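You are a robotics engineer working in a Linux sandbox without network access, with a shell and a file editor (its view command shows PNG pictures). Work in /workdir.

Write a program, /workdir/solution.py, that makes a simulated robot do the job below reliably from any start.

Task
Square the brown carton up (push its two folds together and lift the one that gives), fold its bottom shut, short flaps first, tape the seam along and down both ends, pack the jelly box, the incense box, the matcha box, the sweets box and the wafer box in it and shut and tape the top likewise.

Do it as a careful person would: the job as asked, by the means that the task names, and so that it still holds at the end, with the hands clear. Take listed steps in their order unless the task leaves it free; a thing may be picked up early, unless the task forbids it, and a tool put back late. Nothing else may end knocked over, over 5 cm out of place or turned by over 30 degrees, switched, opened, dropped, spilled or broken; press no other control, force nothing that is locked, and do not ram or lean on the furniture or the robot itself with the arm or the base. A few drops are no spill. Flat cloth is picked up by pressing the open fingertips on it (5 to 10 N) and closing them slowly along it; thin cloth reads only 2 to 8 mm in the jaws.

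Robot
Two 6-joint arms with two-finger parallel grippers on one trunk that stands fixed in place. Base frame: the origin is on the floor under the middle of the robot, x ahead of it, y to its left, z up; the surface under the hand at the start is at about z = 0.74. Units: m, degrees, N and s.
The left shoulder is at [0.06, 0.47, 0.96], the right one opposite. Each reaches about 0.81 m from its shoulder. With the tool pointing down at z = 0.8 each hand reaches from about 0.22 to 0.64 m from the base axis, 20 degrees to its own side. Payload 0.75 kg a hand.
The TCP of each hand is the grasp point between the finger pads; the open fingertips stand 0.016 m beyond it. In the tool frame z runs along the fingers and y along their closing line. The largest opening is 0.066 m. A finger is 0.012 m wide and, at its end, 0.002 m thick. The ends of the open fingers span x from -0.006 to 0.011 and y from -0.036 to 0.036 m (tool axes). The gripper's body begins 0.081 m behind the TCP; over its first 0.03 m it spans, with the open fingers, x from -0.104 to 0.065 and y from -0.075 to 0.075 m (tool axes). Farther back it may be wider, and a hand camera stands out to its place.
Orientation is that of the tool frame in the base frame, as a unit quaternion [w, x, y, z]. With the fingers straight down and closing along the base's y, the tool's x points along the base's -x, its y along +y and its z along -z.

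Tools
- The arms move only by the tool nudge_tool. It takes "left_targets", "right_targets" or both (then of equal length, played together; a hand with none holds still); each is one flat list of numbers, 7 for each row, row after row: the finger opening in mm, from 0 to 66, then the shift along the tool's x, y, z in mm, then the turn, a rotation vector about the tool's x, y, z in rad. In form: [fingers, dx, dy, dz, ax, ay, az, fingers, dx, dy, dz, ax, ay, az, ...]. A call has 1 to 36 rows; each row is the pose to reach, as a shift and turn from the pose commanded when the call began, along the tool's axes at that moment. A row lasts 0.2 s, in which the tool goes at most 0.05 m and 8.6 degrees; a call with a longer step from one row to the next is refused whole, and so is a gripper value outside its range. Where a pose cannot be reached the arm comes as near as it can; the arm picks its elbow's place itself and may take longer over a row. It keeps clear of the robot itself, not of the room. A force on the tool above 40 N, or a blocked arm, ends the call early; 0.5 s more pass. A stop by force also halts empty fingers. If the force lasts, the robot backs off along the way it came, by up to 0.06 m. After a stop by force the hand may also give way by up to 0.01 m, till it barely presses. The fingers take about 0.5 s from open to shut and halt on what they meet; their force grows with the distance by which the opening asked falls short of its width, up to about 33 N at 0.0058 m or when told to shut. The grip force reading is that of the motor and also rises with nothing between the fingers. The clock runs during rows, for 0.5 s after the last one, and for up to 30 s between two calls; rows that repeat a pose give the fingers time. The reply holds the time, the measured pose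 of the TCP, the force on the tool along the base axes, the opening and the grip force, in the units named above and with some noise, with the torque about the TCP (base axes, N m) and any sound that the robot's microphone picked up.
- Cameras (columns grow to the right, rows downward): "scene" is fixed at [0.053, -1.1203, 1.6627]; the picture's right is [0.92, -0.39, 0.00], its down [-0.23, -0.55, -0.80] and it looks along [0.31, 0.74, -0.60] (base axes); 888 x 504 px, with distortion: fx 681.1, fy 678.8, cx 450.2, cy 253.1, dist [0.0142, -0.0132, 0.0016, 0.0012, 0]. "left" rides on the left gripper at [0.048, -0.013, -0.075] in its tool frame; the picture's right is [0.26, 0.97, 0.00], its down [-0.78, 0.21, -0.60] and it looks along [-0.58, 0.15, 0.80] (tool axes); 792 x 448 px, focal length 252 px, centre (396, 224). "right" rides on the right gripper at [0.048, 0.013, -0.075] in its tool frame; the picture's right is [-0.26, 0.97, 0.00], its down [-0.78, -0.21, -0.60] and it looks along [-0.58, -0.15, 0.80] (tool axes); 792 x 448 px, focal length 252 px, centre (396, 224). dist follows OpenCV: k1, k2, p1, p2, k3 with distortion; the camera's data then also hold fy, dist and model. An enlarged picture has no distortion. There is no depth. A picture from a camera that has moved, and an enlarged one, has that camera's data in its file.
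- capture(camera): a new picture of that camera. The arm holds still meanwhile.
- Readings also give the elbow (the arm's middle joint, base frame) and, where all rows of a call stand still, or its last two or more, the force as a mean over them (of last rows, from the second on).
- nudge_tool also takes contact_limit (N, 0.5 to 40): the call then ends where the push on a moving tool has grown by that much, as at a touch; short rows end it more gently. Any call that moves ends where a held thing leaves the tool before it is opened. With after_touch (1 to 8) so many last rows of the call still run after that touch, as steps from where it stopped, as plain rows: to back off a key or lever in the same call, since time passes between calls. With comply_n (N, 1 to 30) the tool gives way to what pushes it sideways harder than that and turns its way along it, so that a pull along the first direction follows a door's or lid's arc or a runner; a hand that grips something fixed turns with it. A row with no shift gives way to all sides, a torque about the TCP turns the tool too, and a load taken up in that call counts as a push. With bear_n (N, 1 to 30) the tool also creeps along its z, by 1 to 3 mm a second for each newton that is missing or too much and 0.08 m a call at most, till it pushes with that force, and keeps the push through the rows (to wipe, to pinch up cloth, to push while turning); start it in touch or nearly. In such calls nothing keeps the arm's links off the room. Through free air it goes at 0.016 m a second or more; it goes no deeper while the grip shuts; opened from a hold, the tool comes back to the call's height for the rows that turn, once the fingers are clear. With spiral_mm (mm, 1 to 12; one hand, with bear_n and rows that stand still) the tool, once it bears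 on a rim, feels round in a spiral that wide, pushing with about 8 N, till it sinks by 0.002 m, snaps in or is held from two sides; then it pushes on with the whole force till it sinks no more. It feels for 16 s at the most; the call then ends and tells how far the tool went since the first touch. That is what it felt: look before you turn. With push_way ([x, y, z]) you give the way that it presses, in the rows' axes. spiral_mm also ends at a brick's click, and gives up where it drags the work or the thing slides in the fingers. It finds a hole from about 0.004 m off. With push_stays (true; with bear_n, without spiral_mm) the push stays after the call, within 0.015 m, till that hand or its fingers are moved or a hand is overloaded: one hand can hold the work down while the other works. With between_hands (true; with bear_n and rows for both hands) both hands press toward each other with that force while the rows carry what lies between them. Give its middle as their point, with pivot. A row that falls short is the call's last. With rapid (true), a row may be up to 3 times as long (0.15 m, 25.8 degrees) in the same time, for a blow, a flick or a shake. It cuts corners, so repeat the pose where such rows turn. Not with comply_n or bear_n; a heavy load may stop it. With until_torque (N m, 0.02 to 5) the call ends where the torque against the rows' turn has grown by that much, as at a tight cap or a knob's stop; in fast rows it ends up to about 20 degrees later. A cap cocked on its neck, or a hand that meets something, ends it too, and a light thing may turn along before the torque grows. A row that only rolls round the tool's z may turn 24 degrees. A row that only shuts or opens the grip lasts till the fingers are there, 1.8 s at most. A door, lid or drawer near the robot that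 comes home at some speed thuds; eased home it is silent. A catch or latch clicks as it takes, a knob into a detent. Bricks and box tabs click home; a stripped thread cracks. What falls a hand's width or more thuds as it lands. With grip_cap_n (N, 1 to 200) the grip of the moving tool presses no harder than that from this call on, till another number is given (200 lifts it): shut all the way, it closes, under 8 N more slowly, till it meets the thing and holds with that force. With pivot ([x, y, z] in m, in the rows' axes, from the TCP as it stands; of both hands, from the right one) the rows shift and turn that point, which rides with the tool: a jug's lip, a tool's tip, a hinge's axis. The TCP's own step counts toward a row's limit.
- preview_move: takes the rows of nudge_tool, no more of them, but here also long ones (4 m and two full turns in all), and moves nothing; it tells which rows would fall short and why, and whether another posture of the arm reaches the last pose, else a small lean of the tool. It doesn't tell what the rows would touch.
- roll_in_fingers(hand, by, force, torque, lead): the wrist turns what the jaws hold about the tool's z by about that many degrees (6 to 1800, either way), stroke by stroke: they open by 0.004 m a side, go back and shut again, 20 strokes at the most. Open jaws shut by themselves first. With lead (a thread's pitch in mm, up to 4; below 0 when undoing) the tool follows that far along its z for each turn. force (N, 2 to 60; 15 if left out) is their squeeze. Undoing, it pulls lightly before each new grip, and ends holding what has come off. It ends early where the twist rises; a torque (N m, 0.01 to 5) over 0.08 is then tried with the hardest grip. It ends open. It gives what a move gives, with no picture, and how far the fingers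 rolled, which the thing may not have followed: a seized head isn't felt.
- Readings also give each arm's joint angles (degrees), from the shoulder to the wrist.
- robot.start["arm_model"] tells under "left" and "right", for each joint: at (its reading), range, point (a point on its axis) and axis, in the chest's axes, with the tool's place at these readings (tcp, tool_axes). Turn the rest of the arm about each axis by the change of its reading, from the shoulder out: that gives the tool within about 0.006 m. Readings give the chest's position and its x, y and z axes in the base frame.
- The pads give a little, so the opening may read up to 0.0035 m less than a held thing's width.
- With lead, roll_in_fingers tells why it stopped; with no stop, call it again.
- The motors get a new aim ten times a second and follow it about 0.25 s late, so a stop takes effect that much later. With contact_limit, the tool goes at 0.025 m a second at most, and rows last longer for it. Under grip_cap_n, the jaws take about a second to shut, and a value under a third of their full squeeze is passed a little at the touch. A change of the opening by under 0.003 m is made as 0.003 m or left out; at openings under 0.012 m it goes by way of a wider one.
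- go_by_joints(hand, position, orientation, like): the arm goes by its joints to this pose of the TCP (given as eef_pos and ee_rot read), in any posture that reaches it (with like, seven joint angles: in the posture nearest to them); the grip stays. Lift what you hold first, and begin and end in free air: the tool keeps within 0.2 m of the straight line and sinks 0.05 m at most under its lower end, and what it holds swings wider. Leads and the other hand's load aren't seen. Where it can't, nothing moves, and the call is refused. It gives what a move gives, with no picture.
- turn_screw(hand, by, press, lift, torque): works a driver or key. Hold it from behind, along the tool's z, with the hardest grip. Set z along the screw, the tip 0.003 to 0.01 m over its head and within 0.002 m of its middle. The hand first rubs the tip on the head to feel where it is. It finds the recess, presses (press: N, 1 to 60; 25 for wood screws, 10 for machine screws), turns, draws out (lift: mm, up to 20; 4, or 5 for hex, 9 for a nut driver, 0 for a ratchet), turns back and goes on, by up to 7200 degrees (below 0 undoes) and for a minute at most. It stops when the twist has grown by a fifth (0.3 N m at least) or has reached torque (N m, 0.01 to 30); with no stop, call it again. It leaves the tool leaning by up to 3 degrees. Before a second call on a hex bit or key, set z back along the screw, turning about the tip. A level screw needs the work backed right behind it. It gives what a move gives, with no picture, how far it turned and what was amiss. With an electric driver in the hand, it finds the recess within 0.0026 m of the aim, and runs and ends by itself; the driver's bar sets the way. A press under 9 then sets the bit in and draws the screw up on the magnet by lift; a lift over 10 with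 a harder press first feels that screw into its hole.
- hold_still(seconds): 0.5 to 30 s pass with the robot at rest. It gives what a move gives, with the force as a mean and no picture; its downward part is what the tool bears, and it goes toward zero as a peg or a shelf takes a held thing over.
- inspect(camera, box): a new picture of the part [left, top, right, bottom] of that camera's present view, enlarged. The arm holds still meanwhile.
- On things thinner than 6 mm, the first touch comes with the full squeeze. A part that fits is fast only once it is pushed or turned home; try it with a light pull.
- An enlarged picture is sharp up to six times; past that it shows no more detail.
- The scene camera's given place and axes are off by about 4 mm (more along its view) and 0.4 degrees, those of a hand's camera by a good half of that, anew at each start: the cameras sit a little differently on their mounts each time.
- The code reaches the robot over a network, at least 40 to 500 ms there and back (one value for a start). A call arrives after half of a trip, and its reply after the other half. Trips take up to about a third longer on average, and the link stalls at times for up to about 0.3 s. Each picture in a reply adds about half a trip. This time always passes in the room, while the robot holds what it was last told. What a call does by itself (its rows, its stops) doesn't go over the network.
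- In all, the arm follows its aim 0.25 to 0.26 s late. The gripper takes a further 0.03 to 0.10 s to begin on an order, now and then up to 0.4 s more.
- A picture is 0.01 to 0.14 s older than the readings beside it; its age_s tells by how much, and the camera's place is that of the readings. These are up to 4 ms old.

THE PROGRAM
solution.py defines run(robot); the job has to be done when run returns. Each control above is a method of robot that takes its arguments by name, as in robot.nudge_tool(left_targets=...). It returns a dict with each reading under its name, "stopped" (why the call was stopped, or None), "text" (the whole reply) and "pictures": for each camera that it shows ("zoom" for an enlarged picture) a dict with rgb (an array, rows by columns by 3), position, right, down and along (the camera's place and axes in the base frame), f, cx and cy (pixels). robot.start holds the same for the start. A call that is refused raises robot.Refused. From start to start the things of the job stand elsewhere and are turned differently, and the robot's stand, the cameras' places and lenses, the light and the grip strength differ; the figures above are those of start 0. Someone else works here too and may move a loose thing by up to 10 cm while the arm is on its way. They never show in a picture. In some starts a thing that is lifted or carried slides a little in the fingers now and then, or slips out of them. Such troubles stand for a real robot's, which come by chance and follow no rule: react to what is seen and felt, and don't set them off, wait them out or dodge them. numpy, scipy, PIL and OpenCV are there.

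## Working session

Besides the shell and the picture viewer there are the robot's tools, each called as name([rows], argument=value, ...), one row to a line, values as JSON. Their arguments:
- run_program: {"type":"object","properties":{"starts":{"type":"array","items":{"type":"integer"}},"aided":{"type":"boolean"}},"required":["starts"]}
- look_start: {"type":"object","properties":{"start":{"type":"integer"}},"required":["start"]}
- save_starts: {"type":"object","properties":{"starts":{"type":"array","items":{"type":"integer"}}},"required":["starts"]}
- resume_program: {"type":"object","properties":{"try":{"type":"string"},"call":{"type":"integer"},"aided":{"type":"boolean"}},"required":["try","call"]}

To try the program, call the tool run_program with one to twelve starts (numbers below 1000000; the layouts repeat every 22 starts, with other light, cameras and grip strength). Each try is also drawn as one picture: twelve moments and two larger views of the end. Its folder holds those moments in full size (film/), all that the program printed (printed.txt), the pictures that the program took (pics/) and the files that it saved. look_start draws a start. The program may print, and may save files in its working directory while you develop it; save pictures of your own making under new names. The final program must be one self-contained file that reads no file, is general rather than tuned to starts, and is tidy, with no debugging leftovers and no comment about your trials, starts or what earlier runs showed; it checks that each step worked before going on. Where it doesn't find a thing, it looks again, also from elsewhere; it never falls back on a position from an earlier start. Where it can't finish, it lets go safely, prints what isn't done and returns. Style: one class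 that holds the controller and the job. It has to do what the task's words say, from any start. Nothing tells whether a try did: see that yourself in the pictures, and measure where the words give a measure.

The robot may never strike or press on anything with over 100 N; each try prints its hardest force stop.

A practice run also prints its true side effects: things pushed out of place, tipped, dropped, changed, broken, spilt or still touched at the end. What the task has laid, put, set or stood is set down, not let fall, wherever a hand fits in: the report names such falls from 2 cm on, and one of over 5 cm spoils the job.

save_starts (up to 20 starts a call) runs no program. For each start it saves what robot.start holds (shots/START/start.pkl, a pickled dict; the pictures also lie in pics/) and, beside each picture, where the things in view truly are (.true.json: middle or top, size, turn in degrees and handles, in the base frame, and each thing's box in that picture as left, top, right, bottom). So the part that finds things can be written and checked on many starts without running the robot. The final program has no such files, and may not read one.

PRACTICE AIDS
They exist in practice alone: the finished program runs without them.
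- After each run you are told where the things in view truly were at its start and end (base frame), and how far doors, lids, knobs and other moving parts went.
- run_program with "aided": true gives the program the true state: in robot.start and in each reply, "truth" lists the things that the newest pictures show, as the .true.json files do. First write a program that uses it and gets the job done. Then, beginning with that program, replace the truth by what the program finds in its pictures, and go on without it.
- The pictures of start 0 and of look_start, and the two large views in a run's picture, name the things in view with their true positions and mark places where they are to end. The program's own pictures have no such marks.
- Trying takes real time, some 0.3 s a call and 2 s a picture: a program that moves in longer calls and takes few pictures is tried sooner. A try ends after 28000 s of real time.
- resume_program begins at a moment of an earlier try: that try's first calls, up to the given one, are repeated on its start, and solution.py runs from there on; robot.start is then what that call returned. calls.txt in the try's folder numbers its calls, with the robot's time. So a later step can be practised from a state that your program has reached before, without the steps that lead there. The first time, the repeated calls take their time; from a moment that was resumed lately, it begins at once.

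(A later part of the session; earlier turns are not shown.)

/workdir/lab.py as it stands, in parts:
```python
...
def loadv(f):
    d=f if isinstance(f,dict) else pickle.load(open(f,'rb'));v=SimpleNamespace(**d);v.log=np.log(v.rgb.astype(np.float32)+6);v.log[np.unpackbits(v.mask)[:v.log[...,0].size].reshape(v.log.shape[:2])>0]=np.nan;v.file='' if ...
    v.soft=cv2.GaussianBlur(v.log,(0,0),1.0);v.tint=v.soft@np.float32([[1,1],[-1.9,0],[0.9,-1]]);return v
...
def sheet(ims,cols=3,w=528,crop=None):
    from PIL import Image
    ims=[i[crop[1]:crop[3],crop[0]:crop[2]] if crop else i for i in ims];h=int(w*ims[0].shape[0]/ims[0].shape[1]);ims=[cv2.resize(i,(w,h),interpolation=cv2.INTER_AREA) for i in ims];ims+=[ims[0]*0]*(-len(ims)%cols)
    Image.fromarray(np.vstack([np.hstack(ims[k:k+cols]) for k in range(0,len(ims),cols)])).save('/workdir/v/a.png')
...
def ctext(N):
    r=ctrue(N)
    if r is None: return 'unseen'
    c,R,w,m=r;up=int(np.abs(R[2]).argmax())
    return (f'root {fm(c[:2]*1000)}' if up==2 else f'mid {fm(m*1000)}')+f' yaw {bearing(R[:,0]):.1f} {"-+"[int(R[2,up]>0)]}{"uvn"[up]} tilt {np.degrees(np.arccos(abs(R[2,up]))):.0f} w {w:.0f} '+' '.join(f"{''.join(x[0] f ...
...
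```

run_program(starts=[3,7,8,9,10,11,12,13], aided=true)

```text
start 3: the program ran to its end; ended at 2248 s after 732 calls; force stops 0; side effects: none; picture: runs/117_start3/film.png
truly, at the start (base frame, m): brown carton middle [0.408, -0.318, 0.742], turned -57.0 degrees; jelly box middle [0.265, -0.049, 0.756], turned 106.0 degrees; brown carton inside top [0.37, -0.342, 0.818], turned -57.0 degrees; incense box middle [0.406, -0.107, 0.754], turned 37.0 degrees; matcha box middle [0.377, 0.001, 0.759], turned -155.0 degrees; sweets box middle [0.626, -0.255, 0.756], turned 159.0 degrees; wafer box middle [0.543, -0.026, 0.758], turned -55.0 degrees; brown carton front bottom flap middle [0.333, -0.366, 0.742], turned to 0.0 degrees (shut 90.0, open 0.0); brown carton left bottom flap middle [0.317, -0.334, 0.748], turned to 0.0 degrees (shut 90.0, open 0.0); brown carton back bottom flap middle [0.413, -0.492, 0.751], turned to 0.0 degrees (shut 90.0, open 0.0); brown carton left wall middle [0.389, -0.288, 0.748], turned to 2.0 degrees (shut 90.0, open 0.0); brown carton back wall middle [0.488, -0.444, 0.751], turned to 178.0 degrees (shut 90.0, open 0.0); brown carton left top flap middle [0.46, -0.242, 0.748], turned to 0.0 degrees (shut 90.0, open 0.0); brown carton front top flap middle [0.483, -0.27, 0.742], turned to 0.0 degrees (shut 90.0, open 0.0); brown carton back top flap middle [0.563, -0.396, 0.751], turned to 0.0 degrees (shut 90.0, open 0.0); red tape gun middle [0.418, -0.714, 0.769], turned 6.0 degrees
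truly, at the end (base frame, m): brown carton middle [0.339, -0.194, 0.792], turned 143.0 degrees; brown carton front top flap middle [0.362, -0.163, 0.843], turned to 90.3 degrees (shut 90.0, open 0.0); brown carton left top flap middle [0.441, -0.175, 0.839], turned to 90.0 degrees (shut 90.0, open 0.0); red tape gun middle [0.419, -0.715, 0.769], turned 6.0 degrees; brown carton left wall middle [0.473, -0.197, 0.792], turned to 87.7 degrees (shut 90.0, open 0.0); brown carton back top flap middle [0.403, -0.098, 0.843], turned to 90.3 degrees (shut 90.0, open 0.0); brown carton right top flap middle [0.324, -0.085, 0.839], turned to 90.0 degrees (shut 90.0, open 0.0)
truly, parts that move: brown carton front bottom flap turns from 90 (shut) to 0 (open) degrees: 0 at the start, 0 to 90.3 on the way, 90 at the end; brown carton left bottom flap turns from 90 (shut) to 0 (open) degrees: 0 at the start, 0 to 132 on the way, 89.7 at the end; brown carton back bottom flap turns from 90 (shut) to 0 (open) degrees: 0 at the start, -0.6 to 90.6 on the way, 90 at the end; brown carton left wall turns from 90 (shut) to 0 (open) degrees: 2 at the start, 2 to 135 on the way, 87.7 at the end; brown carton back wall turns from 90 (shut) to 0 (open) degrees: 178 at the start, 45 to 178 on the way, 92.3 at the end; brown carton left top flap turns from 90 (shut) to 0 (open) degrees: 0 at the start, 0 to 129.8 on the way, 90 at the end; brown carton front top flap turns from 90 (shut) to 0 (open) degrees: 0 at the start, -60 to 90.5 on the way, 90.3 at the end; brown carton back top flap turns from 90 (shut) to 0 (open) degrees: 0 at the start, -60 to 90.3 on the way, 90.3 at the end
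The carton is packed and taped. | troubles 2 cpu 303

start 7: the program ran to its end; ended at 2162 s after 764 calls; force stops 0; side effects: none; picture: runs/117_start7/film.png
truly, at the start (base frame, m): brown carton middle [0.448, -0.273, 0.742], turned -87.0 degrees; jelly box middle [0.257, -0.044, 0.756], turned -90.0 degrees; brown carton inside top [0.404, -0.275, 0.818], turned -87.0 degrees; incense box middle [0.347, -0.028, 0.754], turned -35.0 degrees; matcha box middle [0.596, -0.064, 0.759], turned -1.0 degrees; sweets box middle [0.427, 0.126, 0.756], turned 114.0 degrees; wafer box middle [0.563, 0.106, 0.758], turned 0.0 degrees; brown carton back bottom flap middle [0.367, -0.427, 0.751], turned to 0.0 degrees (shut 90.0, open 0.0); brown carton back wall middle [0.456, -0.422, 0.751], turned to 178.0 degrees (shut 90.0, open 0.0); brown carton right bottom flap middle [0.373, -0.462, 0.744], turned to -0.0 degrees (shut 90.0, open 0.0); brown carton front bottom flap middle [0.36, -0.277, 0.742], turned to 0.0 degrees (shut 90.0, open 0.0); brown carton left bottom flap middle [0.362, -0.242, 0.748], turned to 0.0 degrees (shut 90.0, open 0.0); brown carton right wall middle [0.458, -0.458, 0.744], turned to 2.0 degrees (shut 90.0, open 0.0); brown carton left wall middle [0.446, -0.237, 0.748], turned to 2.0 degrees (shut 90.0, open 0.0); brown carton back top flap middle [0.544, -0.418, 0.751], turned to 0.0 degrees (shut 90.0, open 0.0); brown carton right top flap middle [0.542, -0.453, 0.744], turned to -0.0 degrees (shut 90.0, open 0.0)
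truly, at the end (base frame, m): brown carton middle [0.341, -0.191, 0.792], turned 141.0 degrees; brown carton front top flap middle [0.365, -0.161, 0.843], turned to 90.3 degrees (shut 90.0, open 0.0); brown carton left top flap middle [0.443, -0.176, 0.839], turned to 90.0 degrees (shut 90.0, open 0.0); brown carton left wall middle [0.474, -0.199, 0.792], turned to 87.6 degrees (shut 90.0, open 0.0); red tape gun middle [0.55, -0.673, 0.769], turned -8.0 degrees; brown carton back top flap middle [0.408, -0.097, 0.843], turned to 90.3 degrees (shut 90.0, open 0.0); brown carton front bottom flap middle [0.365, -0.161, 0.742], turned to 90.0 degrees (shut 90.0, open 0.0); brown carton right top flap middle [0.33, -0.082, 0.839], turned to 90.0 degrees (shut 90.0, open 0.0)
truly, parts that move: brown carton back bottom flap turns from 90 (shut) to 0 (open) degrees: 0 at the start, -0.7 to 90.7 on the way, 90 at the end; brown carton back wall turns from 90 (shut) to 0 (open) degrees: 178 at the start, 45 to 178 on the way, 92.4 at the end; brown carton right bottom flap turns from 90 (shut) to 0 (open) degrees: -0 at the start, -0 to 131.7 on the way, 89.7 at the end; brown carton front bottom flap turns from 90 (shut) to 0 (open) degrees: 0 at the start, 0 to 90.3 on the way, 90 at the end; brown carton left bottom flap turns from 90 (shut) to 0 (open) degrees: 0 at the start, 0 to 131.9 on the way, 89.7 at the end; brown carton right wall turns from 90 (shut) to 0 (open) degrees: 2 at the start, 2 to 135 on the way, 87.6 at the end; brown carton left wall turns from 90 (shut) to 0 (open) degrees: 2 at the start, 2 to 135 on the way, 87.6 at the end; brown carton back top flap turns from 90 (shut) to 0 (open) degrees: 0 at the start, -62 to 90.3 on the way, 90.3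 at the end
The carton is packed and taped. | troubles 2 cpu 304

start 8: the program ran to its end; ended at 7681 s after 1732 calls; force stops 0; side effects: none; picture: runs/117_start8/film.png
truly, at the start (base frame, m): brown carton middle [0.426, -0.128, 0.742], turned -98.0 degrees; jelly box middle [0.347, 0.07, 0.756], turned -83.0 degrees; brown carton inside top [0.382, -0.122, 0.818], turned -98.0 degrees; incense box middle [0.429, 0.1, 0.754], turned -92.0 degrees; matcha box middle [0.618, 0.038, 0.759], turned 87.0 degrees; sweets box middle [0.495, 0.241, 0.756], turned -131.0 degrees; wafer box middle [0.618, 0.15, 0.758], turned 24.0 degrees; brown carton left bottom flap middle [0.347, -0.081, 0.748], turned to 0.0 degrees (shut 90.0, open 0.0); brown carton front bottom flap middle [0.338, -0.116, 0.742], turned to 0.0 degrees (shut 90.0, open 0.0); brown carton left wall middle [0.431, -0.094, 0.748], turned to 2.0 degrees (shut 90.0, open 0.0); brown carton back bottom flap middle [0.316, -0.264, 0.751], turned to 0.0 degrees (shut 90.0, open 0.0); brown carton back wall middle [0.404, -0.277, 0.751], turned to 178.0 degrees (shut 90.0, open 0.0); brown carton right bottom flap middle [0.315, -0.299, 0.744], turned to -0.0 degrees (shut 90.0, open 0.0); brown carton left top flap middle [0.515, -0.106, 0.748], turned to 0.0 degrees (shut 90.0, open 0.0); brown carton front top flap middle [0.514, -0.141, 0.742], turned to 0.0 degrees (shut 90.0, open 0.0); brown carton right wall middle [0.399, -0.312, 0.744], turned to 2.0 degrees (shut 90.0, open 0.0)
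truly, at the end (base frame, m): brown carton middle [0.274, -0.001, 0.792], turned 90.0 degrees; jelly box middle [0.363, 0.215, 0.756], turned 90.0 degrees; brown carton inside top [0.351, 0.0, 0.748], turned 90.0 degrees; incense box middle [0.499, 0.216, 0.754], turned -89.0 degrees; matcha box middle [0.347, -0.082, 0.766], turned 3.0 degrees; sweets box middle [0.294, 0.215, 0.756], turned -90.0 degrees; wafer box middle [0.353, 0.085, 0.765], turned -179.0 degrees; red tape gun middle [0.489, -0.535, 0.769], turned 4.0 degrees; brown carton right top flap middle [0.35, 0.115, 0.877], turned to -0.0 degrees (shut 90.0, open 0.0); brown carton left top flap middle [0.352, -0.109, 0.877], turned to 0.0 degrees (shut 90.0, open 0.0); brown carton right wall middle [0.351, 0.115, 0.793], turned to 87.5 degrees (shut 90.0, open 0.0)
truly, parts that move: brown carton left bottom flap turns from 90 (shut) to 0 (open) degrees: 0 at the start, 0 to 132 on the way, 89.7 at the end; brown carton front bottom flap turns from 90 (shut) to 0 (open) degrees: 0 at the start, 0 to 90.3 on the way, 89.9 at the end; brown carton left wall turns from 90 (shut) to 0 (open) degrees: 2 at the start, 2 to 135 on the way, 87.5 at the end; brown carton back bottom flap turns from 90 (shut) to 0 (open) degrees: 0 at the start, -0.9 to 90.6 on the way, 89.9 at the end; brown carton back wall turns from 90 (shut) to 0 (open) degrees: 178 at the start, 45 to 178 on the way, 92.5 at the end; brown carton right bottom flap turns from 90 (shut) to 0 (open) degrees: -0 at the start, -0 to 132 on the way, 89.7 at the end; brown carton left top flap turns from 90 (shut) to 0 (open) degrees: 0 at the start, 0 to 0 on the way, 0 at the end; brown carton front top flap turns from 90 (shut) to 0 (open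) degrees: 0 at the start, -61.3 to 1.4 on the way, -32.2 at the end
Not done: packing the boxes, folding the top shut, taping the top | troubles 86 cpu 3624

start 9: the program ran to its end; ended at 2409 s after 808 calls; force stops 1, the hardest at 50 N; side effects: none; picture: runs/117_start9/film.png
truly, at the start (base frame, m): brown carton middle [0.46, -0.246, 0.742], turned -61.0 degrees; jelly box middle [0.475, 0.129, 0.756], turned -37.0 degrees; brown carton inside top [0.421, -0.268, 0.818], turned -61.0 degrees; incense box middle [0.437, -0.024, 0.754], turned 25.0 degrees; matcha box middle [0.622, -0.152, 0.759], turned 122.0 degrees; sweets box middle [0.339, 0.096, 0.756], turned 9.0 degrees; wafer box middle [0.628, 0.107, 0.758], turned -67.0 degrees; brown carton left bottom flap middle [0.369, -0.257, 0.748], turned to 0.0 degrees (shut 90.0, open 0.0); brown carton front bottom flap middle [0.383, -0.289, 0.742], turned to 0.0 degrees (shut 90.0, open 0.0); brown carton left wall middle [0.443, -0.216, 0.748], turned to 2.0 degrees (shut 90.0, open 0.0); brown carton left top flap middle [0.518, -0.175, 0.748], turned to 0.0 degrees (shut 90.0, open 0.0); brown carton front top flap middle [0.538, -0.203, 0.742], turned to 0.0 degrees (shut 90.0, open 0.0); brown carton back bottom flap middle [0.455, -0.42, 0.751], turned to 0.0 degrees (shut 90.0, open 0.0); brown carton back wall middle [0.533, -0.378, 0.751], turned to 178.0 degrees (shut 90.0, open 0.0); brown carton right bottom flap middle [0.476, -0.449, 0.744], turned to -0.0 degrees (shut 90.0, open 0.0); brown carton right wall middle [0.55, -0.408, 0.744], turned to 2.0 degrees (shut 90.0, open 0.0)
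truly, at the end (base frame, m): brown carton middle [0.332, -0.196, 0.792], turned 140.0 degrees; brown carton front top flap middle [0.356, -0.167, 0.843], turned to 90.2 degrees (shut 90.0, open 0.0); red tape gun middle [0.484, -0.608, 0.769], turned 1.0 degrees; brown carton left top flap middle [0.434, -0.184, 0.839], turned to 90.0 degrees (shut 90.0, open 0.0); brown carton left wall middle [0.465, -0.207, 0.792], turned to 87.6 degrees (shut 90.0, open 0.0); brown carton back top flap middle [0.401, -0.104, 0.843], turned to 90.3 degrees (shut 90.0, open 0.0); brown carton front bottom flap middle [0.356, -0.167, 0.742], turned to 90.0 degrees (shut 90.0, open 0.0); brown carton right top flap middle [0.323, -0.087, 0.839], turned to 90.0 degrees (shut 90.0, open 0.0)
truly, parts that move: brown carton left bottom flap turns from 90 (shut) to 0 (open) degrees: 0 at the start, 0 to 131.9 on the way, 89.7 at the end; brown carton front bottom flap turns from 90 (shut) to 0 (open) degrees: 0 at the start, 0 to 90.3 on the way, 90 at the end; brown carton left wall turns from 90 (shut) to 0 (open) degrees: 2 at the start, 2 to 135 on the way, 87.6 at the end; brown carton left top flap turns from 90 (shut) to 0 (open) degrees: 0 at the start, 0 to 131.1 on the way, 90 at the end; brown carton front top flap turns from 90 (shut) to 0 (open) degrees: 0 at the start, -60.2 to 90.5 on the way, 90.2 at the end; brown carton back bottom flap turns from 90 (shut) to 0 (open) degrees: 0 at the start, -0.7 to 90.6 on the way, 90 at the end; brown carton back wall turns from 90 (shut) to 0 (open) degrees: 178 at the start, 45 to 178 on the way, 92.4 at the end; brown carton right bottom flap turns from 90 (shut) to 0 (open) degrees: -0 at the start, -0 to 131.7 on the way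, 89.7 at the end
The carton is packed and taped. | troubles 3 cpu 347

start 10: the program ran to its end; ended at 3085 s after 1021 calls; force stops 1, the hardest at 40 N; side effects: none; picture: runs/117_start10/film.png
truly, at the start (base frame, m): brown carton middle [0.498, -0.151, 0.742], turned -97.0 degrees; jelly box middle [0.378, 0.129, 0.756], turned 178.0 degrees; brown carton inside top [0.454, -0.146, 0.818], turned -97.0 degrees; incense box middle [0.54, 0.037, 0.754], turned -116.0 degrees; matcha box middle [0.683, 0.134, 0.759], turned -73.0 degrees; sweets box middle [0.648, 0.246, 0.756], turned 43.0 degrees; wafer box middle [0.554, 0.133, 0.758], turned 178.0 degrees; brown carton front bottom flap middle [0.41, -0.141, 0.742], turned to 0.0 degrees (shut 90.0, open 0.0); brown carton left bottom flap middle [0.418, -0.106, 0.748], turned to 0.0 degrees (shut 90.0, open 0.0); brown carton back bottom flap middle [0.392, -0.29, 0.751], turned to 0.0 degrees (shut 90.0, open 0.0); brown carton left wall middle [0.503, -0.117, 0.748], turned to 2.0 degrees (shut 90.0, open 0.0); brown carton back wall middle [0.481, -0.3, 0.751], turned to 178.0 degrees (shut 90.0, open 0.0); brown carton left top flap middle [0.587, -0.127, 0.748], turned to 0.0 degrees (shut 90.0, open 0.0); brown carton front top flap middle [0.587, -0.162, 0.742], turned to 0.0 degrees (shut 90.0, open 0.0); brown carton back top flap middle [0.569, -0.311, 0.751], turned to 0.0 degrees (shut 90.0, open 0.0)
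truly, at the end (base frame, m): brown carton middle [0.332, -0.139, 0.792], turned 155.0 degrees; jelly box middle [0.374, -0.09, 0.764], turned -112.0 degrees; matcha box middle [0.434, -0.112, 0.766], turned -113.0 degrees; sweets box middle [0.345, -0.075, 0.797], turned 68.0 degrees; brown carton front top flap middle [0.345, -0.111, 0.866], turned to 52.7 degrees (shut 90.0, open 0.0); brown carton left top flap middle [0.428, -0.1, 0.84], turned to 88.7 degrees (shut 90.0, open 0.0); red tape gun middle [0.629, -0.504, 0.769], turned 1.0 degrees
truly, parts that move: brown carton front bottom flap turns from 90 (shut) to 0 (open) degrees: 0 at the start, 0 to 90.3 on the way, 90 at the end; brown carton left bottom flap turns from 90 (shut) to 0 (open) degrees: 0 at the start, 0 to 132.1 on the way, 89.7 at the end; brown carton back bottom flap turns from 90 (shut) to 0 (open) degrees: 0 at the start, -0.9 to 90.5 on the way, 90 at the end; brown carton left wall turns from 90 (shut) to 0 (open) degrees: 2 at the start, 2 to 135 on the way, 87.7 at the end; brown carton back wall turns from 90 (shut) to 0 (open) degrees: 178 at the start, 45 to 178 on the way, 92.3 at the end; brown carton left top flap turns from 90 (shut) to 0 (open) degrees: 0 at the start, 0 to 131.8 on the way, 88.7 at the end; brown carton front top flap turns from 90 (shut) to 0 (open) degrees: 0 at the start, -58.5 to 90.5 on the way, 52.7 at the end; brown carton back top flap turns from 90 (shut) to 0 (open) degrees: 0 at the start, -58.7 to 90.3 on the way, 42 at the end
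Not done: taping the top | troubles 4 cpu 437

start 11: the program ran to its end; ended at 2091 s after 719 calls; force stops 0; side effects: none; picture: runs/117_start11/film.png
truly, at the start (base frame, m): brown carton middle [0.427, -0.265, 0.742], turned -119.0 degrees; jelly box middle [0.452, 0.065, 0.756], turned -69.0 degrees; brown carton inside top [0.388, -0.244, 0.818], turned -119.0 degrees; incense box middle [0.584, -0.092, 0.754], turned 100.0 degrees; matcha box middle [0.448, -0.056, 0.759], turned 149.0 degrees; sweets box middle [0.304, 0.088, 0.756], turned -114.0 degrees; wafer box middle [0.284, -0.019, 0.758], turned 15.0 degrees; brown carton back wall middle [0.354, -0.396, 0.751], turned to 178.0 degrees (shut 90.0, open 0.0); brown carton back top flap middle [0.431, -0.439, 0.751], turned to 0.0 degrees (shut 90.0, open 0.0); brown carton left wall middle [0.444, -0.235, 0.748], turned to 2.0 degrees (shut 90.0, open 0.0); brown carton back bottom flap middle [0.276, -0.353, 0.751], turned to 0.0 degrees (shut 90.0, open 0.0); brown carton right wall middle [0.337, -0.427, 0.744], turned to 2.0 degrees (shut 90.0, open 0.0); brown carton front top flap middle [0.504, -0.309, 0.742], turned to 0.0 degrees (shut 90.0, open 0.0); brown carton left top flap middle [0.518, -0.276, 0.748], turned to 0.0 degrees (shut 90.0, open 0.0); brown carton right top flap middle [0.411, -0.468, 0.744], turned to -0.0 degrees (shut 90.0, open 0.0); brown carton front bottom flap middle [0.349, -0.222, 0.742], turned to 0.0 degrees (shut 90.0, open 0.0)
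truly, at the end (base frame, m): brown carton middle [0.347, -0.194, 0.792], turned 142.0 degrees; red tape gun middle [0.416, -0.666, 0.769], turned 15.0 degrees; brown carton front top flap middle [0.37, -0.164, 0.843], turned to 90.3 degrees (shut 90.0, open 0.0); brown carton left top flap middle [0.449, -0.178, 0.839], turned to 90.0 degrees (shut 90.0, open 0.0); brown carton left wall middle [0.48, -0.201, 0.792], turned to 87.6 degrees (shut 90.0, open 0.0); brown carton back top flap middle [0.413, -0.1, 0.843], turned to 90.3 degrees (shut 90.0, open 0.0); brown carton right top flap middle [0.334, -0.085, 0.839], turned to 90.0 degrees (shut 90.0, open 0.0); brown carton front bottom flap middle [0.37, -0.164, 0.742], turned to 90.0 degrees (shut 90.0, open 0.0)
truly, parts that move: brown carton back wall turns from 90 (shut) to 0 (open) degrees: 178 at the start, 45 to 178 on the way, 92.4 at the end; brown carton back top flap turns from 90 (shut) to 0 (open) degrees: 0 at the start, -60.1 to 90.3 on the way, 90.3 at the end; brown carton left wall turns from 90 (shut) to 0 (open) degrees: 2 at the start, 2 to 135 on the way, 87.6 at the end; brown carton back bottom flap turns from 90 (shut) to 0 (open) degrees: 0 at the start, -0.8 to 90.6 on the way, 90 at the end; brown carton right wall turns from 90 (shut) to 0 (open) degrees: 2 at the start, 2 to 135 on the way, 87.6 at the end; brown carton front top flap turns from 90 (shut) to 0 (open) degrees: 0 at the start, -57.9 to 90.5 on the way, 90.3 at the end; brown carton left top flap turns from 90 (shut) to 0 (open) degrees: 0 at the start, 0 to 128.1 on the way, 90 at the end; brown carton right top flap turns from 90 (shut) to 0 (open) degrees: -0 at the start, -0 to 131.4 on the way, 90 at the end
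The carton is packed and taped. | troubles 1 cpu 286

start 12: the program ran to its end; ended at 2032 s after 726 calls; force stops 0; side effects: none; picture: runs/117_start12/film.png
truly, at the start (base frame, m): brown carton middle [0.458, -0.192, 0.742], turned -92.0 degrees; jelly box middle [0.417, 0.186, 0.756], turned -50.0 degrees; brown carton inside top [0.413, -0.191, 0.818], turned -92.0 degrees; incense box middle [0.368, 0.019, 0.754], turned -76.0 degrees; matcha box middle [0.46, 0.045, 0.759], turned -43.0 degrees; sweets box middle [0.553, -0.03, 0.756], turned -88.0 degrees; wafer box middle [0.563, 0.191, 0.758], turned 15.0 degrees; brown carton back wall middle [0.452, -0.342, 0.751], turned to 178.0 degrees (shut 90.0, open 0.0); brown carton back bottom flap middle [0.363, -0.339, 0.751], turned to 0.0 degrees (shut 90.0, open 0.0); brown carton back top flap middle [0.541, -0.345, 0.751], turned to 0.0 degrees (shut 90.0, open 0.0); brown carton right wall middle [0.451, -0.377, 0.744], turned to 2.0 degrees (shut 90.0, open 0.0); brown carton left wall middle [0.459, -0.157, 0.748], turned to 2.0 degrees (shut 90.0, open 0.0); brown carton front bottom flap middle [0.369, -0.189, 0.742], turned to 0.0 degrees (shut 90.0, open 0.0); brown carton front top flap middle [0.547, -0.196, 0.742], turned to 0.0 degrees (shut 90.0, open 0.0); brown carton right bottom flap middle [0.366, -0.374, 0.744], turned to -0.0 degrees (shut 90.0, open 0.0); brown carton left bottom flap middle [0.374, -0.154, 0.748], turned to 0.0 degrees (shut 90.0, open 0.0)
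truly, at the end (base frame, m): brown carton middle [0.338, -0.198, 0.792], turned 142.0 degrees; red tape gun middle [0.481, -0.575, 0.769], turned 19.0 degrees; brown carton front top flap middle [0.362, -0.168, 0.843], turned to 90.3 degrees (shut 90.0, open 0.0); brown carton left top flap middle [0.44, -0.183, 0.839], turned to 90.0 degrees (shut 90.0, open 0.0); brown carton left wall middle [0.471, -0.205, 0.792], turned to 87.6 degrees (shut 90.0, open 0.0); brown carton back top flap middle [0.405, -0.104, 0.843], turned to 90.3 degrees (shut 90.0, open 0.0); brown carton right top flap middle [0.326, -0.089, 0.839], turned to 90.0 degrees (shut 90.0, open 0.0)
truly, parts that move: brown carton back wall turns from 90 (shut) to 0 (open) degrees: 178 at the start, 45 to 178 on the way, 92.4 at the end; brown carton back bottom flap turns from 90 (shut) to 0 (open) degrees: 0 at the start, -0.6 to 90.6 on the way, 90 at the end; brown carton back top flap turns from 90 (shut) to 0 (open) degrees: 0 at the start, -59.2 to 90.3 on the way, 90.3 at the end; brown carton right wall turns from 90 (shut) to 0 (open) degrees: 2 at the start, 2 to 135 on the way, 87.6 at the end; brown carton left wall turns from 90 (shut) to 0 (open) degrees: 2 at the start, 2 to 135 on the way, 87.6 at the end; brown carton front bottom flap turns from 90 (shut) to 0 (open) degrees: 0 at the start, 0 to 90.3 on the way, 90 at the end; brown carton front top flap turns from 90 (shut) to 0 (open) degrees: 0 at the start, -59.1 to 90.5 on the way, 90.3 at the end; brown carton right bottom flap turns from 90 (shut) to 0 (open) degrees: -0 at the start, -0 to 131.6 on the way, 89.7 at the end
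The carton is packed and taped. | troubles 1 cpu 294

start 13: the program ran to its end; ended at 2149 s after 722 calls; force stops 0; side effects: none; picture: runs/117_start13/film.png
truly, at the start (base frame, m): brown carton middle [0.449, -0.159, 0.742], turned -80.0 degrees; jelly box middle [0.337, 0.113, 0.756], turned 77.0 degrees; brown carton inside top [0.405, -0.167, 0.818], turned -80.0 degrees; incense box middle [0.508, 0.117, 0.754], turned 34.0 degrees; matcha box middle [0.62, -0.046, 0.759], turned -27.0 degrees; sweets box middle [0.473, 0.242, 0.756], turned 141.0 degrees; wafer box middle [0.676, 0.133, 0.758], turned -119.0 degrees; brown carton left bottom flap middle [0.359, -0.139, 0.748], turned to 0.0 degrees (shut 90.0, open 0.0); brown carton front bottom flap middle [0.361, -0.174, 0.742], turned to 0.0 degrees (shut 90.0, open 0.0); brown carton left wall middle [0.443, -0.125, 0.748], turned to 2.0 degrees (shut 90.0, open 0.0); brown carton left top flap middle [0.527, -0.11, 0.748], turned to 0.0 degrees (shut 90.0, open 0.0); brown carton back bottom flap middle [0.386, -0.322, 0.751], turned to 0.0 degrees (shut 90.0, open 0.0); brown carton front top flap middle [0.536, -0.144, 0.742], turned to 0.0 degrees (shut 90.0, open 0.0); brown carton back wall middle [0.474, -0.307, 0.751], turned to 178.0 degrees (shut 90.0, open 0.0); brown carton right bottom flap middle [0.396, -0.356, 0.744], turned to -0.0 degrees (shut 90.0, open 0.0); brown carton right wall middle [0.48, -0.342, 0.744], turned to 2.0 degrees (shut 90.0, open 0.0)
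truly, at the end (base frame, m): brown carton middle [0.335, -0.192, 0.792], turned 142.0 degrees; brown carton front top flap middle [0.359, -0.162, 0.843], turned to 90.2 degrees (shut 90.0, open 0.0); brown carton left top flap middle [0.437, -0.176, 0.839], turned to 90.0 degrees (shut 90.0, open 0.0); brown carton left wall middle [0.469, -0.198, 0.792], turned to 87.6 degrees (shut 90.0, open 0.0); brown carton back top flap middle [0.401, -0.097, 0.843], turned to 90.3 degrees (shut 90.0, open 0.0); brown carton right top flap middle [0.322, -0.084, 0.839], turned to 90.0 degrees (shut 90.0, open 0.0); red tape gun middle [0.611, -0.558, 0.769], turned -3.0 degrees
truly, parts that move: brown carton left bottom flap turns from 90 (shut) to 0 (open) degrees: 0 at the start, 0 to 132.1 on the way, 89.7 at the end; brown carton front bottom flap turns from 90 (shut) to 0 (open) degrees: 0 at the start, 0 to 90.3 on the way, 90 at the end; brown carton left wall turns from 90 (shut) to 0 (open) degrees: 2 at the start, 2 to 135 on the way, 87.6 at the end; brown carton left top flap turns from 90 (shut) to 0 (open) degrees: 0 at the start, 0 to 129.2 on the way, 90 at the end; brown carton back bottom flap turns from 90 (shut) to 0 (open) degrees: 0 at the start, -0.6 to 90.6 on the way, 90 at the end; brown carton front top flap turns from 90 (shut) to 0 (open) degrees: 0 at the start, -60.2 to 90.5 on the way, 90.2 at the end; brown carton back wall turns from 90 (shut) to 0 (open) degrees: 178 at the start, 45 to 178 on the way, 92.4 at the end; brown carton right bottom flap turns from 90 (shut) to 0 (open) degrees: -0 at the start, -0 to 131.7 on the way, 89.7 at the end
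The carton is packed and taped. | troubles 1 cpu 283
```

```bash
cd /workdir
F='find_boxes j\|^\[drop\|^     q\|^Trouble\|roll_tape\|heard\|see_held'
echo 8; sed -n '/^\[over/,$p' runs/117_start8/log.txt | grep -v "$F" | cut -c1-200 | head -24;  grep Trouble runs/117_start8/log.txt | sort | uniq -c | cut -c1-120
echo 10; sed -n '/^\[over/,$p' runs/117_start10/log.txt | grep -v "find_boxes j\|^     q\|heard\|see_held" | cut -c1-260 | head -70
```

```text
8
[over call 417 t=1288]
#427 true 351,4,-90,92,1,0,-0,-0 err 5,-6,-0,-0,0,-2,-0,-1 score 207  
#436 true 349,1,-92,92,-32,0,-33,-0 err 5,-6,-0,-0,0,0,1,-1 score 243  
#454 see_packed wafer -32,-12,-28 yaw -1 tilt 6 e4,-7,-0 tilt6 | mid 349,1,792 yaw 88.4 +v tilt 0
#470 see_packed wafer -91,-12,-27 yaw 2 tilt 0 e5,-5,-0 | mid 349,3,792 yaw 88.2 +v tilt 0
== drop matcha -36,-9,0 0
#488 see 354,-3,-92,92,-30,0,-31,-3 | unseen
#495 see_packed  | unseen
#512 see_packed matcha 23,-12,-27 yaw 0 tilt 174 e4,-3,-0 tilt174 | mid 349,3,792 yaw 88.2 +v tilt 0
#528 see_packed matcha 83,-9,-26 yaw 4 tilt 180 e4,-15,-1 tilt180 | mid 348,-0,792 yaw 89.2 +v tilt 
#579 find_boxes RAISED the matcha box was not found
#579 see_packed RAISED the matcha box was not found
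#585 true 347,-3,-90,92,-32,0,-32,-0 err 5,-6,-0,-0,1,-1,-2,-0 score 189  
#595 see_packed  | mid 347,-3,792 yaw 90.0 +v tilt 
   m true 342,-88,766 y3 t180 est 348,-98,759 y3 
#605 true 379,-193,-90,92,-32,0,-32,-0 err 2,-6,-0,0,-2,-0,1,-0 score 211  
#898 find_boxes RAISED the matcha box was not found
#898 fetch_box RAISED the matcha box was not found
#904 true 379,-193,-90,92,-32,0,-32,-0 err 3,-6,-0,-0,1,-0,0,-0 score 221  
#914 true 351,3,-89,92,-32,0,-32,-0 err 5,-6,-1,0,0,1,1,-0 score 194  
#926 see_packed  | mid 350,3,792 yaw 90.5 +v tilt 0
   m true 346,-82,766 y3 t180 est 350,-90,759 y3 
#936 true 379,-193,-90,92,-32,0,-32,-0 err 3,-6,-0,-0,0,-0,2,-0 score 220  
#949 rake_box matcha l pull -6,100 now 377,-291,1 err 3,-13,-1 tilt180
      1 Trouble: test drop
      1 Trouble: the boxes could not be set aside
     78 Trouble: the matcha box cannot be reached
      1 Trouble: the matcha box could not be packed
      5 Trouble: the matcha box was not found
10
[over call 480 t=1427]
   !482 right hand out of reach, approached as far as the arm can: row 21 (row 21: the arm can't take that pose from this posture; short by 0.02 m and 4.0 degrees)
#494 true 352,-3,-89,92,1,0,-1,0 err 2,1,0,-0,-0,-1,1,-1 score 232  
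#503 true 350,-6,-91,92,-31,0,-31,0 err 2,1,0,0,-0,1,1,-1 score 240  
#522 see_packed wafer -25,-12,-28 yaw -1 tilt 6 e1,0,0 tilt6 | mid 350,-6,792 yaw 89.0 +v tilt 
#538 see_packed wafer -86,-12,-27 yaw 2 tilt 0 e0,1,0 | mid 350,-4,792 yaw 88.5 +v tilt 
== drop matcha -53,-13,0 12
Trouble: test drop
#555 true 350,-4,-91,92,-31,0,-31,0 err 1,1,0,-0,-0,1,1,-0 score 238  
#561 see_packed matcha -200,22,15 yaw -77 tilt 90 e-0,1,-0 tilt90 | mid 350,-4,792 yaw 88.4 +v tilt 
   !569 stopped in row 3 (left hand): the held thing left the tool; the commanded pose is now the measured one
Trouble: a move was cut short: stopped in row 3 (left hand): the held thing left the tool; the commanded pose is now the measured one
#576 true 350,-4,-91,92,-31,0,-31,0 err 2,1,0,-1,-1,-2,2,-1 score 221  
#582 see_packed  | mid 350,-4,792 yaw 88.4 +v tilt 
   !590 stopped in row 3 (left hand): the held thing left the tool; the commanded pose is now the measured one
Trouble: a move was cut short: stopped in row 3 (left hand): the held thing left the tool; the commanded pose is now the measured one
   !593 stopped in row 6 (left hand): the force on the tool passed its limit at 40 N (the readings are from after the stop); the commanded pose is now the measured one
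   !594 stopped in row 4 (left hand): the force on the tool changed by as much as was asked; the commanded pose now lies on the row's line, as far along as the tool got
#601 true 350,-4,-92,92,-31,0,-31,0 err 1,1,0,-0,-0,0,1,-1 score 264  
#607 see_packed  | mid 350,-4,792 yaw 88.4 +v tilt 
   j true 363,211,761 y-90 t90 est 364,211,761 y-90  side | m true 412,200,759 y-90 t0 est 412,202,759 y-89 
#617 rake_box matcha l pull 25,5 now 438,204,-89 err 1,1,1
#617 fetch_box matcha
#619 see_packed  | mid 350,-4,792 yaw 88.5 +v tilt 
#636 see_packed matcha 28,-11,-27 yaw 0 tilt 6 e1,4,-0 tilt6 | mid 350,-4,792 yaw 88.5 +v tilt 
#652 see_packed matcha 87,-7,-26 yaw 2 tilt 0 e2,-8,0 | mid 350,-4,792 yaw 88.5 +v tilt 
#668 see_packed matcha 90,-6,-26 yaw 3 tilt 0 e2,-8,-0 | mid 349,-6,792 yaw 89.4 +v tilt 
#684 see_packed matcha 90,-5,-26 yaw 4 tilt 0 e2,-9,-1 | mid 349,-8,792 yaw 90.0 +v tilt 
#702 see_packed jelly 25,-12,-27 yaw 3 tilt 90 e-1,2,0 tilt90 | mid 349,-8,792 yaw 89.9 +v tilt 
#719 see_packed incense -24,-12,-32 yaw 0 tilt 7 e1,-0,0 tilt7 | mid 348,-4,792 yaw 89.6 +v tilt 
#736 see_packed jelly 23,-14,-28 yaw 3 tilt 90; incense -24,-12,-32 yaw 0 tilt 7; matcha 85,-6,-26 yaw 3 tilt 0; sweets -5,-11,6 yaw 2 tilt 21 e-1,4,0 tilt21; wafer -82,-15,-27 yaw 3 tilt 0 | mid 348,-4,792 yaw 89.6 +v tilt 
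[packed call 736 t=2062]
#746 true 349,-4,-93,92,-30,78,-32,76 err 1,1,0,-0,-0,1,1,1 score 198  
#757 wedge_short_flaps mid 349,-5,792 yaw 86.2 +v tilt 0 w 88 bb=90 bt=-32 fb=90 ft=-30 lb=90 lt=95 rb=90 rt=94
#777 true 346,-7,-96,92,53,89,52,89 err -1,1,0,-0,1,1,-1,0 score 159  
[shut2 call 777 t=2178]
#787 true 383,-143,-41,92,53,89,52,89 err -0,1,-0,-0,1,0,-1,1 score 148  
#805 roll_tape start rrsr
#806 roll_tape first end r
#810 roll_tape seam 
#811 roll_tape second end 
#820 put_gun_back at 530,-525,1 true 528,-527,769,1.0 tilt 0
#824 true 413,-95,-62,92,53,89,53,89 err 0,2,0,1,2,1,-1,1 score 142  
#835 true 385,-142,-42,92,53,89,53,89 err -0,1,0,-0,1,1,-2,2 score 172  
#853 roll_tape start rrsr
#854 roll_tape first end r
#858 roll_tape seam 
#859 roll_tape second end 
#868 put_gun_back at 532,-524,0 true 530,-527,769,0.0 tilt 0
#872 true 416,-100,-67,92,53,89,53,89 err -1,2,0,1,1,-1,-1,2 score 148  
#882 true 385,-143,-42,92,53,89,53,89 err -0,2,0,0,1,-0,-2,1 score 175  
#900 roll_tape start rrsr
#901 roll_tape first end r
#905 roll_tape seam 
#906 roll_tape second end 
#915 put_gun_back at 536,-529,5 true 534,-532,769,4.0 tilt 0
#919 true 416,-95,-63,92,53,89,53,89 err -0,1,0,0,2,1,-1,2 score 143  
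#930 true 385,-142,-41,92,53,89,53,89 err -1,1,0,0,2,0,-2,2 score 140  
#948 roll_tape start rsr
#949 roll_tape first end r
#953 roll_tape seam 
#954 roll_tape second end 
#963 put_gun_back at 534,-520,2 true 533,-523,769,2.0 tilt 0
#967 true 441,-90,-65,92,53,89,50,89 err -1,2,0,0,1,-1,0,1 score 126  
#978 true 385,-142,-41,92,53,89,50,89 err -1,1,0,-0,1,-1,-2,1 score 153  
#997 roll_tape start rrsr
#998 roll_tape first end r
#1002 roll_tape seam s
#1003 roll_tape second end 
#1012 put_gun_back at 538,-519,1 true 536,-522,769,1.0 tilt 0
```

```bash
cd /workdir && grep -n "see_held\|slide_gun\|find_gun\|put_gun\|roll_tape start\|calibrate" runs/117_start10/log.txt | cut -c1-130 | head -30; grep -h "see_held" runs/117_start{9,11}/log.txt | cut -c1-100 | head -8; grep -c "start rr" runs/11[0-7]*/log.txt | grep -v ":0"
```

```text
1:#47 calibrate 500.1,-148.8,-96.5,2.0 | root 498,-151 yaw -96.8 +n tilt 0 w 2 
3:#52 find_gun at 529,-522,2 true 527,-524,769,2.0 tilt 0
36:#299 calibrate 411.0,-156.5,-90.8,2.0 | root 409,-158 yaw -90.9 +n tilt 0 w 2 
46:#420 see_held_gun H -19,3,-31 th 35.5 a 0.7 o 21.8 est -18,0,-34 34.3
47:#425 see_held_gun H -17,-0,-31 th 35.7 a 0.2 o 21.8 est -18,0,-32 35.2
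48:#427 roll_tape start r
53:#442 put_gun_back at 530,-525,2 true 528,-527,769,2.0 tilt 0
105:#798 see_held_gun H -14,3,-33 th 40.6 a 1.2 o 21.8 est -14,0,-36 39.3
106:#803 see_held_gun H -12,-1,-32 th 40.9 a 0.4 o 21.8 est -14,-0,-34 40.4
108:#805 roll_tape start rrsr
113:#820 put_gun_back at 530,-525,1 true 528,-527,769,1.0 tilt 0
116:#846 see_held_gun H -14,3,-33 th 40.2 a 0.8 o 21.8 est -13,0,-37 38.4
117:#851 see_held_gun H -12,0,-33 th 41.2 a 0.9 o 21.8 est -14,0,-34 40.4
119:#853 roll_tape start rrsr
124:#868 put_gun_back at 532,-524,0 true 530,-527,769,0.0 tilt 0
127:#893 see_held_gun H -14,3,-33 th 40.5 a 0.8 o 21.8 est -14,0,-34 40.3
128:#898 see_held_gun H -9,-1,-30 th 41.0 a 0.7 o 21.8 est -11,0,-33 39.8
130:#900 roll_tape start rrsr
135:#915 put_gun_back at 536,-529,5 true 534,-532,769,4.0 tilt 0
138:#941 see_held_gun H -15,3,-33 th 40.2 a 0.8 o 21.8 est -14,0,-34 39.9
139:#946 see_held_gun H -12,-0,-31 th 40.6 a 0.7 o 21.8 est -13,0,-33 39.8
141:#948 roll_tape start rsr
146:#963 put_gun_back at 534,-520,2 true 533,-523,769,2.0 tilt 0
149:#990 see_held_gun H -15,3,-33 th 39.5 a 0.3 o 21.8 est -14,0,-36 38.2
150:#995 see_held_gun H -13,0,-32 th 40.0 a 0.8 o 21.8 est -14,0,-34 39.4
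152:#997 roll_tape start rrsr
157:#1012 put_gun_back at 538,-519,1 true 536,-522,769,1.0 tilt 0
#392 see_held_gun H -22,1,-36 th 37.2 a 0.6 o 21.7 est -17,0,-32 36.1
#397 see_held_gun H -15,5,-34 th 36.2 a 0.6 o 21.7 est -18,0,-32 36.3
#735 see_held_gun H -21,0,-37 th 38.6 a 0.1 o 21.7 est -16,0,-34 37.8
#740 see_held_gun H -15,4,-35 th 38.3 a 0.3 o 21.7 est -17,0,-33 37.7
#774 see_held_gun H -21,0,-37 th 38.2 a -0.1 o 21.7 est -16,0,-34 37.3
#779 see_held_gun H -15,4,-36 th 38.2 a 0.4 o 21.7 est -17,0,-34 37.9
#354 see_held_gun H -18,-0,-22 th 44.1 a 0.5 o 21.6 est -23,0,-29 44.1
#359 see_held_gun H -25,-1,-23 th 43.7 a 0.4 o 21.6 est -22,0,-28 44.0
runs/117_start10/log.txt:4
```

```bash
cd /workdir && cat src/h_tape.py
```

```text
    # ------------------------------------------------------------ taping

    def gun_way(self, place):
        """The way down to the gun at a place, a little askew where the wrist needs it."""
        ways = []
        for roll, flatter in itertools.product((0, 4, -4, 8, -8), (0, 10, 20)):
            tool = place @ GUN_GRIP @ pose((0, 0, 0), about_z(roll))
            ways.append([shifted(tool, height * Z) @ pose((0, 0, 0), about_y(flatter * height / 0.13))
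                         for height in (0.13, 0.05, 0)])
        return self.best_way('right', ways, WIDE, 'gun')

    def handy_place(self, place):
        """The place nearest to this one at which the hand can come down behind the lying gun."""
        others, yaw = self.obstacles('gun'), bearing(place[:, 0])
        options = [level(*place[:2, 3] + (dx, dy), turned, place[2, 3])
                   for dx in (0, 0.02, 0.04, 0.06, 0.09, -0.04) for dy in (0, -0.04, -0.1)
                   for turned in (yaw, yaw + 10, 5)]
        for option in sorted(options, key=lambda option: steps(place, option, 0.002, 1)):
            if (self.is_open('right', self.gun_way(option), WIDE, ['gun']) and (
                    steps(place, option, 0.002, 1) == 1
                    or distance(outline_points(placed(option, GUN + GUN_NOSE), 3), others) > 0.01)):
                return option
        return place

    def note_gun(self, place):
        self.gun = place
        self.things['gun'] = placed(place, GUN + GUN_NOSE)

    def slide_gun(self, goal):
        """Pinch the gun's handle from above, and slide it over the table."""
        stops, ways = [self.gun, goal], []
        if steps(*stops, 1, 40) > 1:
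            stops[1:1] = [pose(GUN_TURNING_PLACE, stop[:3, :3]) for stop in stops]
        for facing, tilt in itertools.product((X, -X), (0, 15, -15)):
            tools = [place @ tips_at(vec(0.035, 0, -0.012), leaning(facing, tilt)) for place in filled(stops)]
            ways.append([shifted(tools[0], 0.08 * Z), *tools, shifted(tools[-1], 0.08 * Z)])
        way = self.best_way('right', ways, 0.05, 'gun')
        self.enter({'right': way}, 0.05)
        self.move('right', way[1], speed=0.08)
        self.grip('right', 0, grip_cap_n=200)
        self.move('right', *way[2:-1], speed=0.05, turn=20, hold=1)
        self.note_gun(goal)
        self.grip('right', 0.05)
        self.move('right', way[-1])

    def take_gun(self):
        """Grip the gun's handle so that its rear comes to bear on the palm, and lift it."""
        self.go_home('left')
        if 'gun' not in self.things:
            self.find_gun()
        if steps(self.gun, self.handy_place(self.gun), 0.002, 1) > 1:
            self.find_gun()
            self.borrow_gun()
            self.slide_gun(self.handy_place(self.gun))
        way, planned = self.gun_way(self.gun), self.gun
        self.enter({'right': way}, WIDE)
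        for station in way[1:]:
            if not self.spot_gun(self.picture('right'), self.gun, 0.024, 10):
                del self.things['gun']
            if 'gun' not in self.things or steps(planned, self.gun, 0.012, 4) > 1:
                raise RuntimeError('the tape gun is not where it was')
            self.move('right', self.gun @ inverse(planned) @ station, speed=0.08, hold=1)
        self.borrow_gun()
        self.grip('right', 0, grip_cap_n=200)
        self.wait(1)
        del self.things['gun']
        self.note_held_gun(GUN_IN_HAND)
        self.arms['right'].origin = self.aim('right')
        self.check_gun()
        self.move('right', *way[1::-1], speed=0.06)
        self.see_held_gun()

    def borrow_gun(self):
        """Note where the gun belongs, which is a new place only if someone else has moved it."""
        if not self.gun_out and (self.gun_home is None or steps(self.gun_home, self.gun, 0.035, 20) > 1):
            self.gun_home = self.gun
        self.gun_out = True

    def note_held_gun(self, values):
        self.gun_in_hand = held_gun(values)
        self.arms['right'].load = placed(self.gun_in_hand, GUN + GUN_NOSE)

    def has_gun(self):
        return len(self.arms['right'].load) > 1 and 0.012 < self.read_opening('right') < 0.028

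    def check_gun(self):
        if not self.has_gun():
            raise RuntimeError('the tape gun is not in the fingers')

    def see_held_gun(self):
        """Measure how the gun sits in the fingers."""
        self.check_gun()
        view, tool = self.picture('right'), self.tool('right')
        fits = [fit(lambda values: placed(tool @ held_gun(values), GUN[::-1]),
                    GUN_IN_HAND + np.r_[slide * held_gun(GUN_IN_HAND)[:3, 0], pitch],
                    (0.004, 0.0015, 0.004, 3), [view], windows=(0.008, 0.005, 0.003, 0.002))
                for slide in (0, -0.006, 0.006, -0.012, 0.012) for pitch in (0, 4, -4)]
        best = max(fits, key=lambda found: found.share - 0.004 * norm(
            (found.values - GUN_IN_HAND) * (1000, 1000, 1000, 1)))
        if best.share > 0.6:
            self.note_held_gun(best.values * (1, 0, 1, 1))

    def put_gun_back(self, above):
        """Lay the gun down nose first, so that it turns level in the fingers."""
        place = self.handy_place(self.gun_home)
        way = self.gun_way(place)
        self.enter({'right': way})
        self.move('right', way[1])
        self.check_gun()
        self.move('right', shifted(way[2], above * Z), speed=0.04, hold=1)
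        self.arms['right'].load = []
        self.note_gun(place)
        self.grip('right', 0.05)
        self.move('right', *way[1::-1])
        if not self.spot_gun(self.picture('right'), place, 0.024, 10):
            self.find_gun()

    def stow_gun(self):
        """Put the gun back where it lay, or slide it there if it has slipped."""
        for attempt in range(6):
            if not self.gun_out:
                return
            try:
                if self.has_gun():
                    self.put_gun_back(0.003 + 0.003 * attempt)
                else:
                    self.find_gun()
                    if steps(self.gun, self.gun_home, 0.025, 15) > 1:
                        self.slide_gun(self.gun_home)
                        continue
                self.gun_out = steps(self.gun, self.gun_home, 0.025, 15) > 1
            except RuntimeError as trouble:
                self.recover(trouble)
        if self.gun_out:
            raise TimeoutError('the tape gun could not be put back')

    def tape_way(self, carton, *stages):
        """The right hand's poses for these stages of the roller's path."""
        grip = pose(-ROLLER) @ inverse(self.gun_in_hand)
        return [carton @ pose(vec(along, 0, above) / 1000 + (LONG_HINGE + BOARD) * Z,
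                              about_y(dip) @ axes(-Y, X)) @ grip
                for stage in stages for along, above, dip in TAPE_PATH[stage]]

    @staticmethod
    def holding_way(carton):
        """The left hand's way: astride of the seam to keep it shut, then beside it."""
        top = LONG_HINGE + BOARD
        astride = [tips_at(vec(-0.05, 0, top + above), leaning(-X, 35)) for above in (0.07, -0.012, 0.04)]
        beside = [tips_at(vec(-0.04, 0.056, top + above), leaning(heading(131), 40))
                  for above in (0.03, -0.018)]
        return [carton @ tool for tool in astride + beside] + [
            carton @ shifted(beside[0], 0.06 * Z + 0.05 * heading(131))]

    def taping_place(self):
        """A place for the carton at which both hands can follow their ways."""
        def ease(place):
            carton = level(*place, self.height)
            way = self.tape_way(carton, *TAPE_PATH)
            least, joints = self.entry('right', way)
            if joints is None:
                return -9
            gun = outline_points([p for tool in way for p in placed(tool @ self.gun_in_hand, GUN + GUN_NOSE)])
            return min(least, self.entry('left', self.holding_way(carton))[0],
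                       distance(gun, self.obstacles('carton')) * 500, 8)
        return max((vec(x, y, yaw) for yaw in (-40, -32) for x in (0.385, 0.405)
                    for y in (-0.14, -0.12, -0.17)), key=ease)

    def roll_tape(self, stage):
        """Take the roller through a stage, and give the sounds that the tape made."""
        self.sounds = []
        self.move('right', *self.tape_way(self.carton, stage), speed=0.03, turn=12)
        return self.sounds

    def run_gun(self):
        """Run the gun up one end, along the seam and down the other end, and part the tape."""
        self.take_gun()
        holding = self.holding_way(self.carton)
        self.enter({'right': self.tape_way(self.carton, *TAPE_PATH)})
        self.enter({'left': holding}, WIDE)
        self.move('left', holding[1], speed=0.05)
        self.see_held_gun()
        self.move('right', *self.tape_way(self.carton, 'approach'))
        self.roll_tape('start')
        up = self.roll_tape('first end')
        self.move('left', holding[2])
        self.arms['left'].opening = 0
        self.move('left', *holding[3:5], speed=0.08)
        along, down = self.roll_tape('seam'), self.roll_tape('second end')
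        self.one_strip = set(up) == set(along) == set(down[:1]) == {'rip'}
        self.move('right', *self.tape_way(self.carton, 'leave'), speed=0.06, turn=20)
        self.expect(near=88, far=88, left=88, right=88)
        self.move('left', holding[5])

    def lay_tape(self):
        self.shut_end()
        self.gun_in_hand = held_gun(GUN_IN_HAND)
        self.bring_carton(self.taping_place())
        try:
            self.run_gun()
        except RuntimeError as trouble:
            self.recover(trouble)
        self.stow_gun()

    def has_tail(self, hand):
        """Whether the tape runs well down the end that faces this hand."""
        out = SIDE[hand] * self.carton[:3, 0]
        view = self.look(hand, self.carton[:3, 3] + out * LENGTH / 2,
                         bearing(-out) - 30 * (hand == 'right'), 38, 0.3, 0.6)
        contrasts = np.fmax.reduce([tape_contrasts([view], self.carton, np.array(
            [(SIDE[hand] * 0.114, across, LONG_HINGE + BOARD - depth)
             for depth in np.linspace(0.018, 0.038, 6)]))[0] for across in (-0.012, 0, 0.012)])
        return np.sum(contrasts > 0.15) >= 5

    def tape_end(self):
        """Tape the upper end, and again if no single strip runs from one end down the other."""
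        for _ in range(3):
            self.taped = self.one_strip = False
            self.persist('tape the seam', self.lay_tape, lambda: self.taped, 5)
            if self.one_strip and all(map(self.has_tail, HANDS)):
                return
        print('The tape may not reach far enough down one end.')
```

```bash
cd /workdir && ls runs/117_start10 | grep -v "^v0\|^v1" | tr '\n' ' '; sed -n '/^80[3-9]\|^81[0-2]\|^42[5-9]/p' runs/117_start10/calls.txt | cut -c1-200 | head -20; cat > /tmp/a.py <<'E'
from lab import *
V=[loadv(f) for n in (425,803,851) for f in glob.glob(f'runs/117_start10/v{n:04d}*.pkl')]+[loadv(f) for f in sorted(glob.glob('runs/117_start10/v08[2-3]*.pkl'))]
print([(v.call,v.name) for v in V])
sheet([v.rgb for v in V[:3]+V[4:7]],w=600)
for v in V[:3]: print(ctext({k:v.truth[k] for k in v.now}))
E
python - < /tmp/a.py
```

```text
calls.txt film film.png log.txt pics printed.txt solution.py st_cal.pkl st_drop0.pkl st_drop1.pkl st_found.pkl st_over.pkl st_packed.pkl st_parked.pkl st_shut.pkl st_shut2.pkl st_stand.pkl st_taped.pkl 425 1217.8 s capture
426 1220.0 s nudge_tool
427 1223.3 s nudge_tool
428 1230.2 s nudge_tool
429 1231.5 s nudge_tool
803 2272.9 s capture
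804 2275.2 s nudge_tool
805 2278.4 s nudge_tool
806 2285.5 s nudge_tool
807 2286.7 s nudge_tool
808 2289.8 s nudge_tool
809 2297.6 s nudge_tool
810 2303.9 s nudge_tool
811 2307.6 s nudge_tool
812 2313.8 s nudge_tool
[(425, 'right'), (803, 'right'), (851, 'right'), (820, 'right'), (822, 'left'), (824, 'right'), (833, 'left'), (835, 'right'), (839, 'right')]
mid 383,-140,866 yaw 141.3 -v tilt 0 w 87 bb=82 fb=85 lb=90 rb=90
mid 383,-143,792 yaw 139.2 +v tilt 0 w 88 bb=90 bt=86 fb=90 ft=82 lb=90 lt=90 rt=90
mid 385,-142,792 yaw 138.2 +v tilt 0 w 88 bb=90 bt=86 fb=90 ft=83 lt=90 rt=90
```

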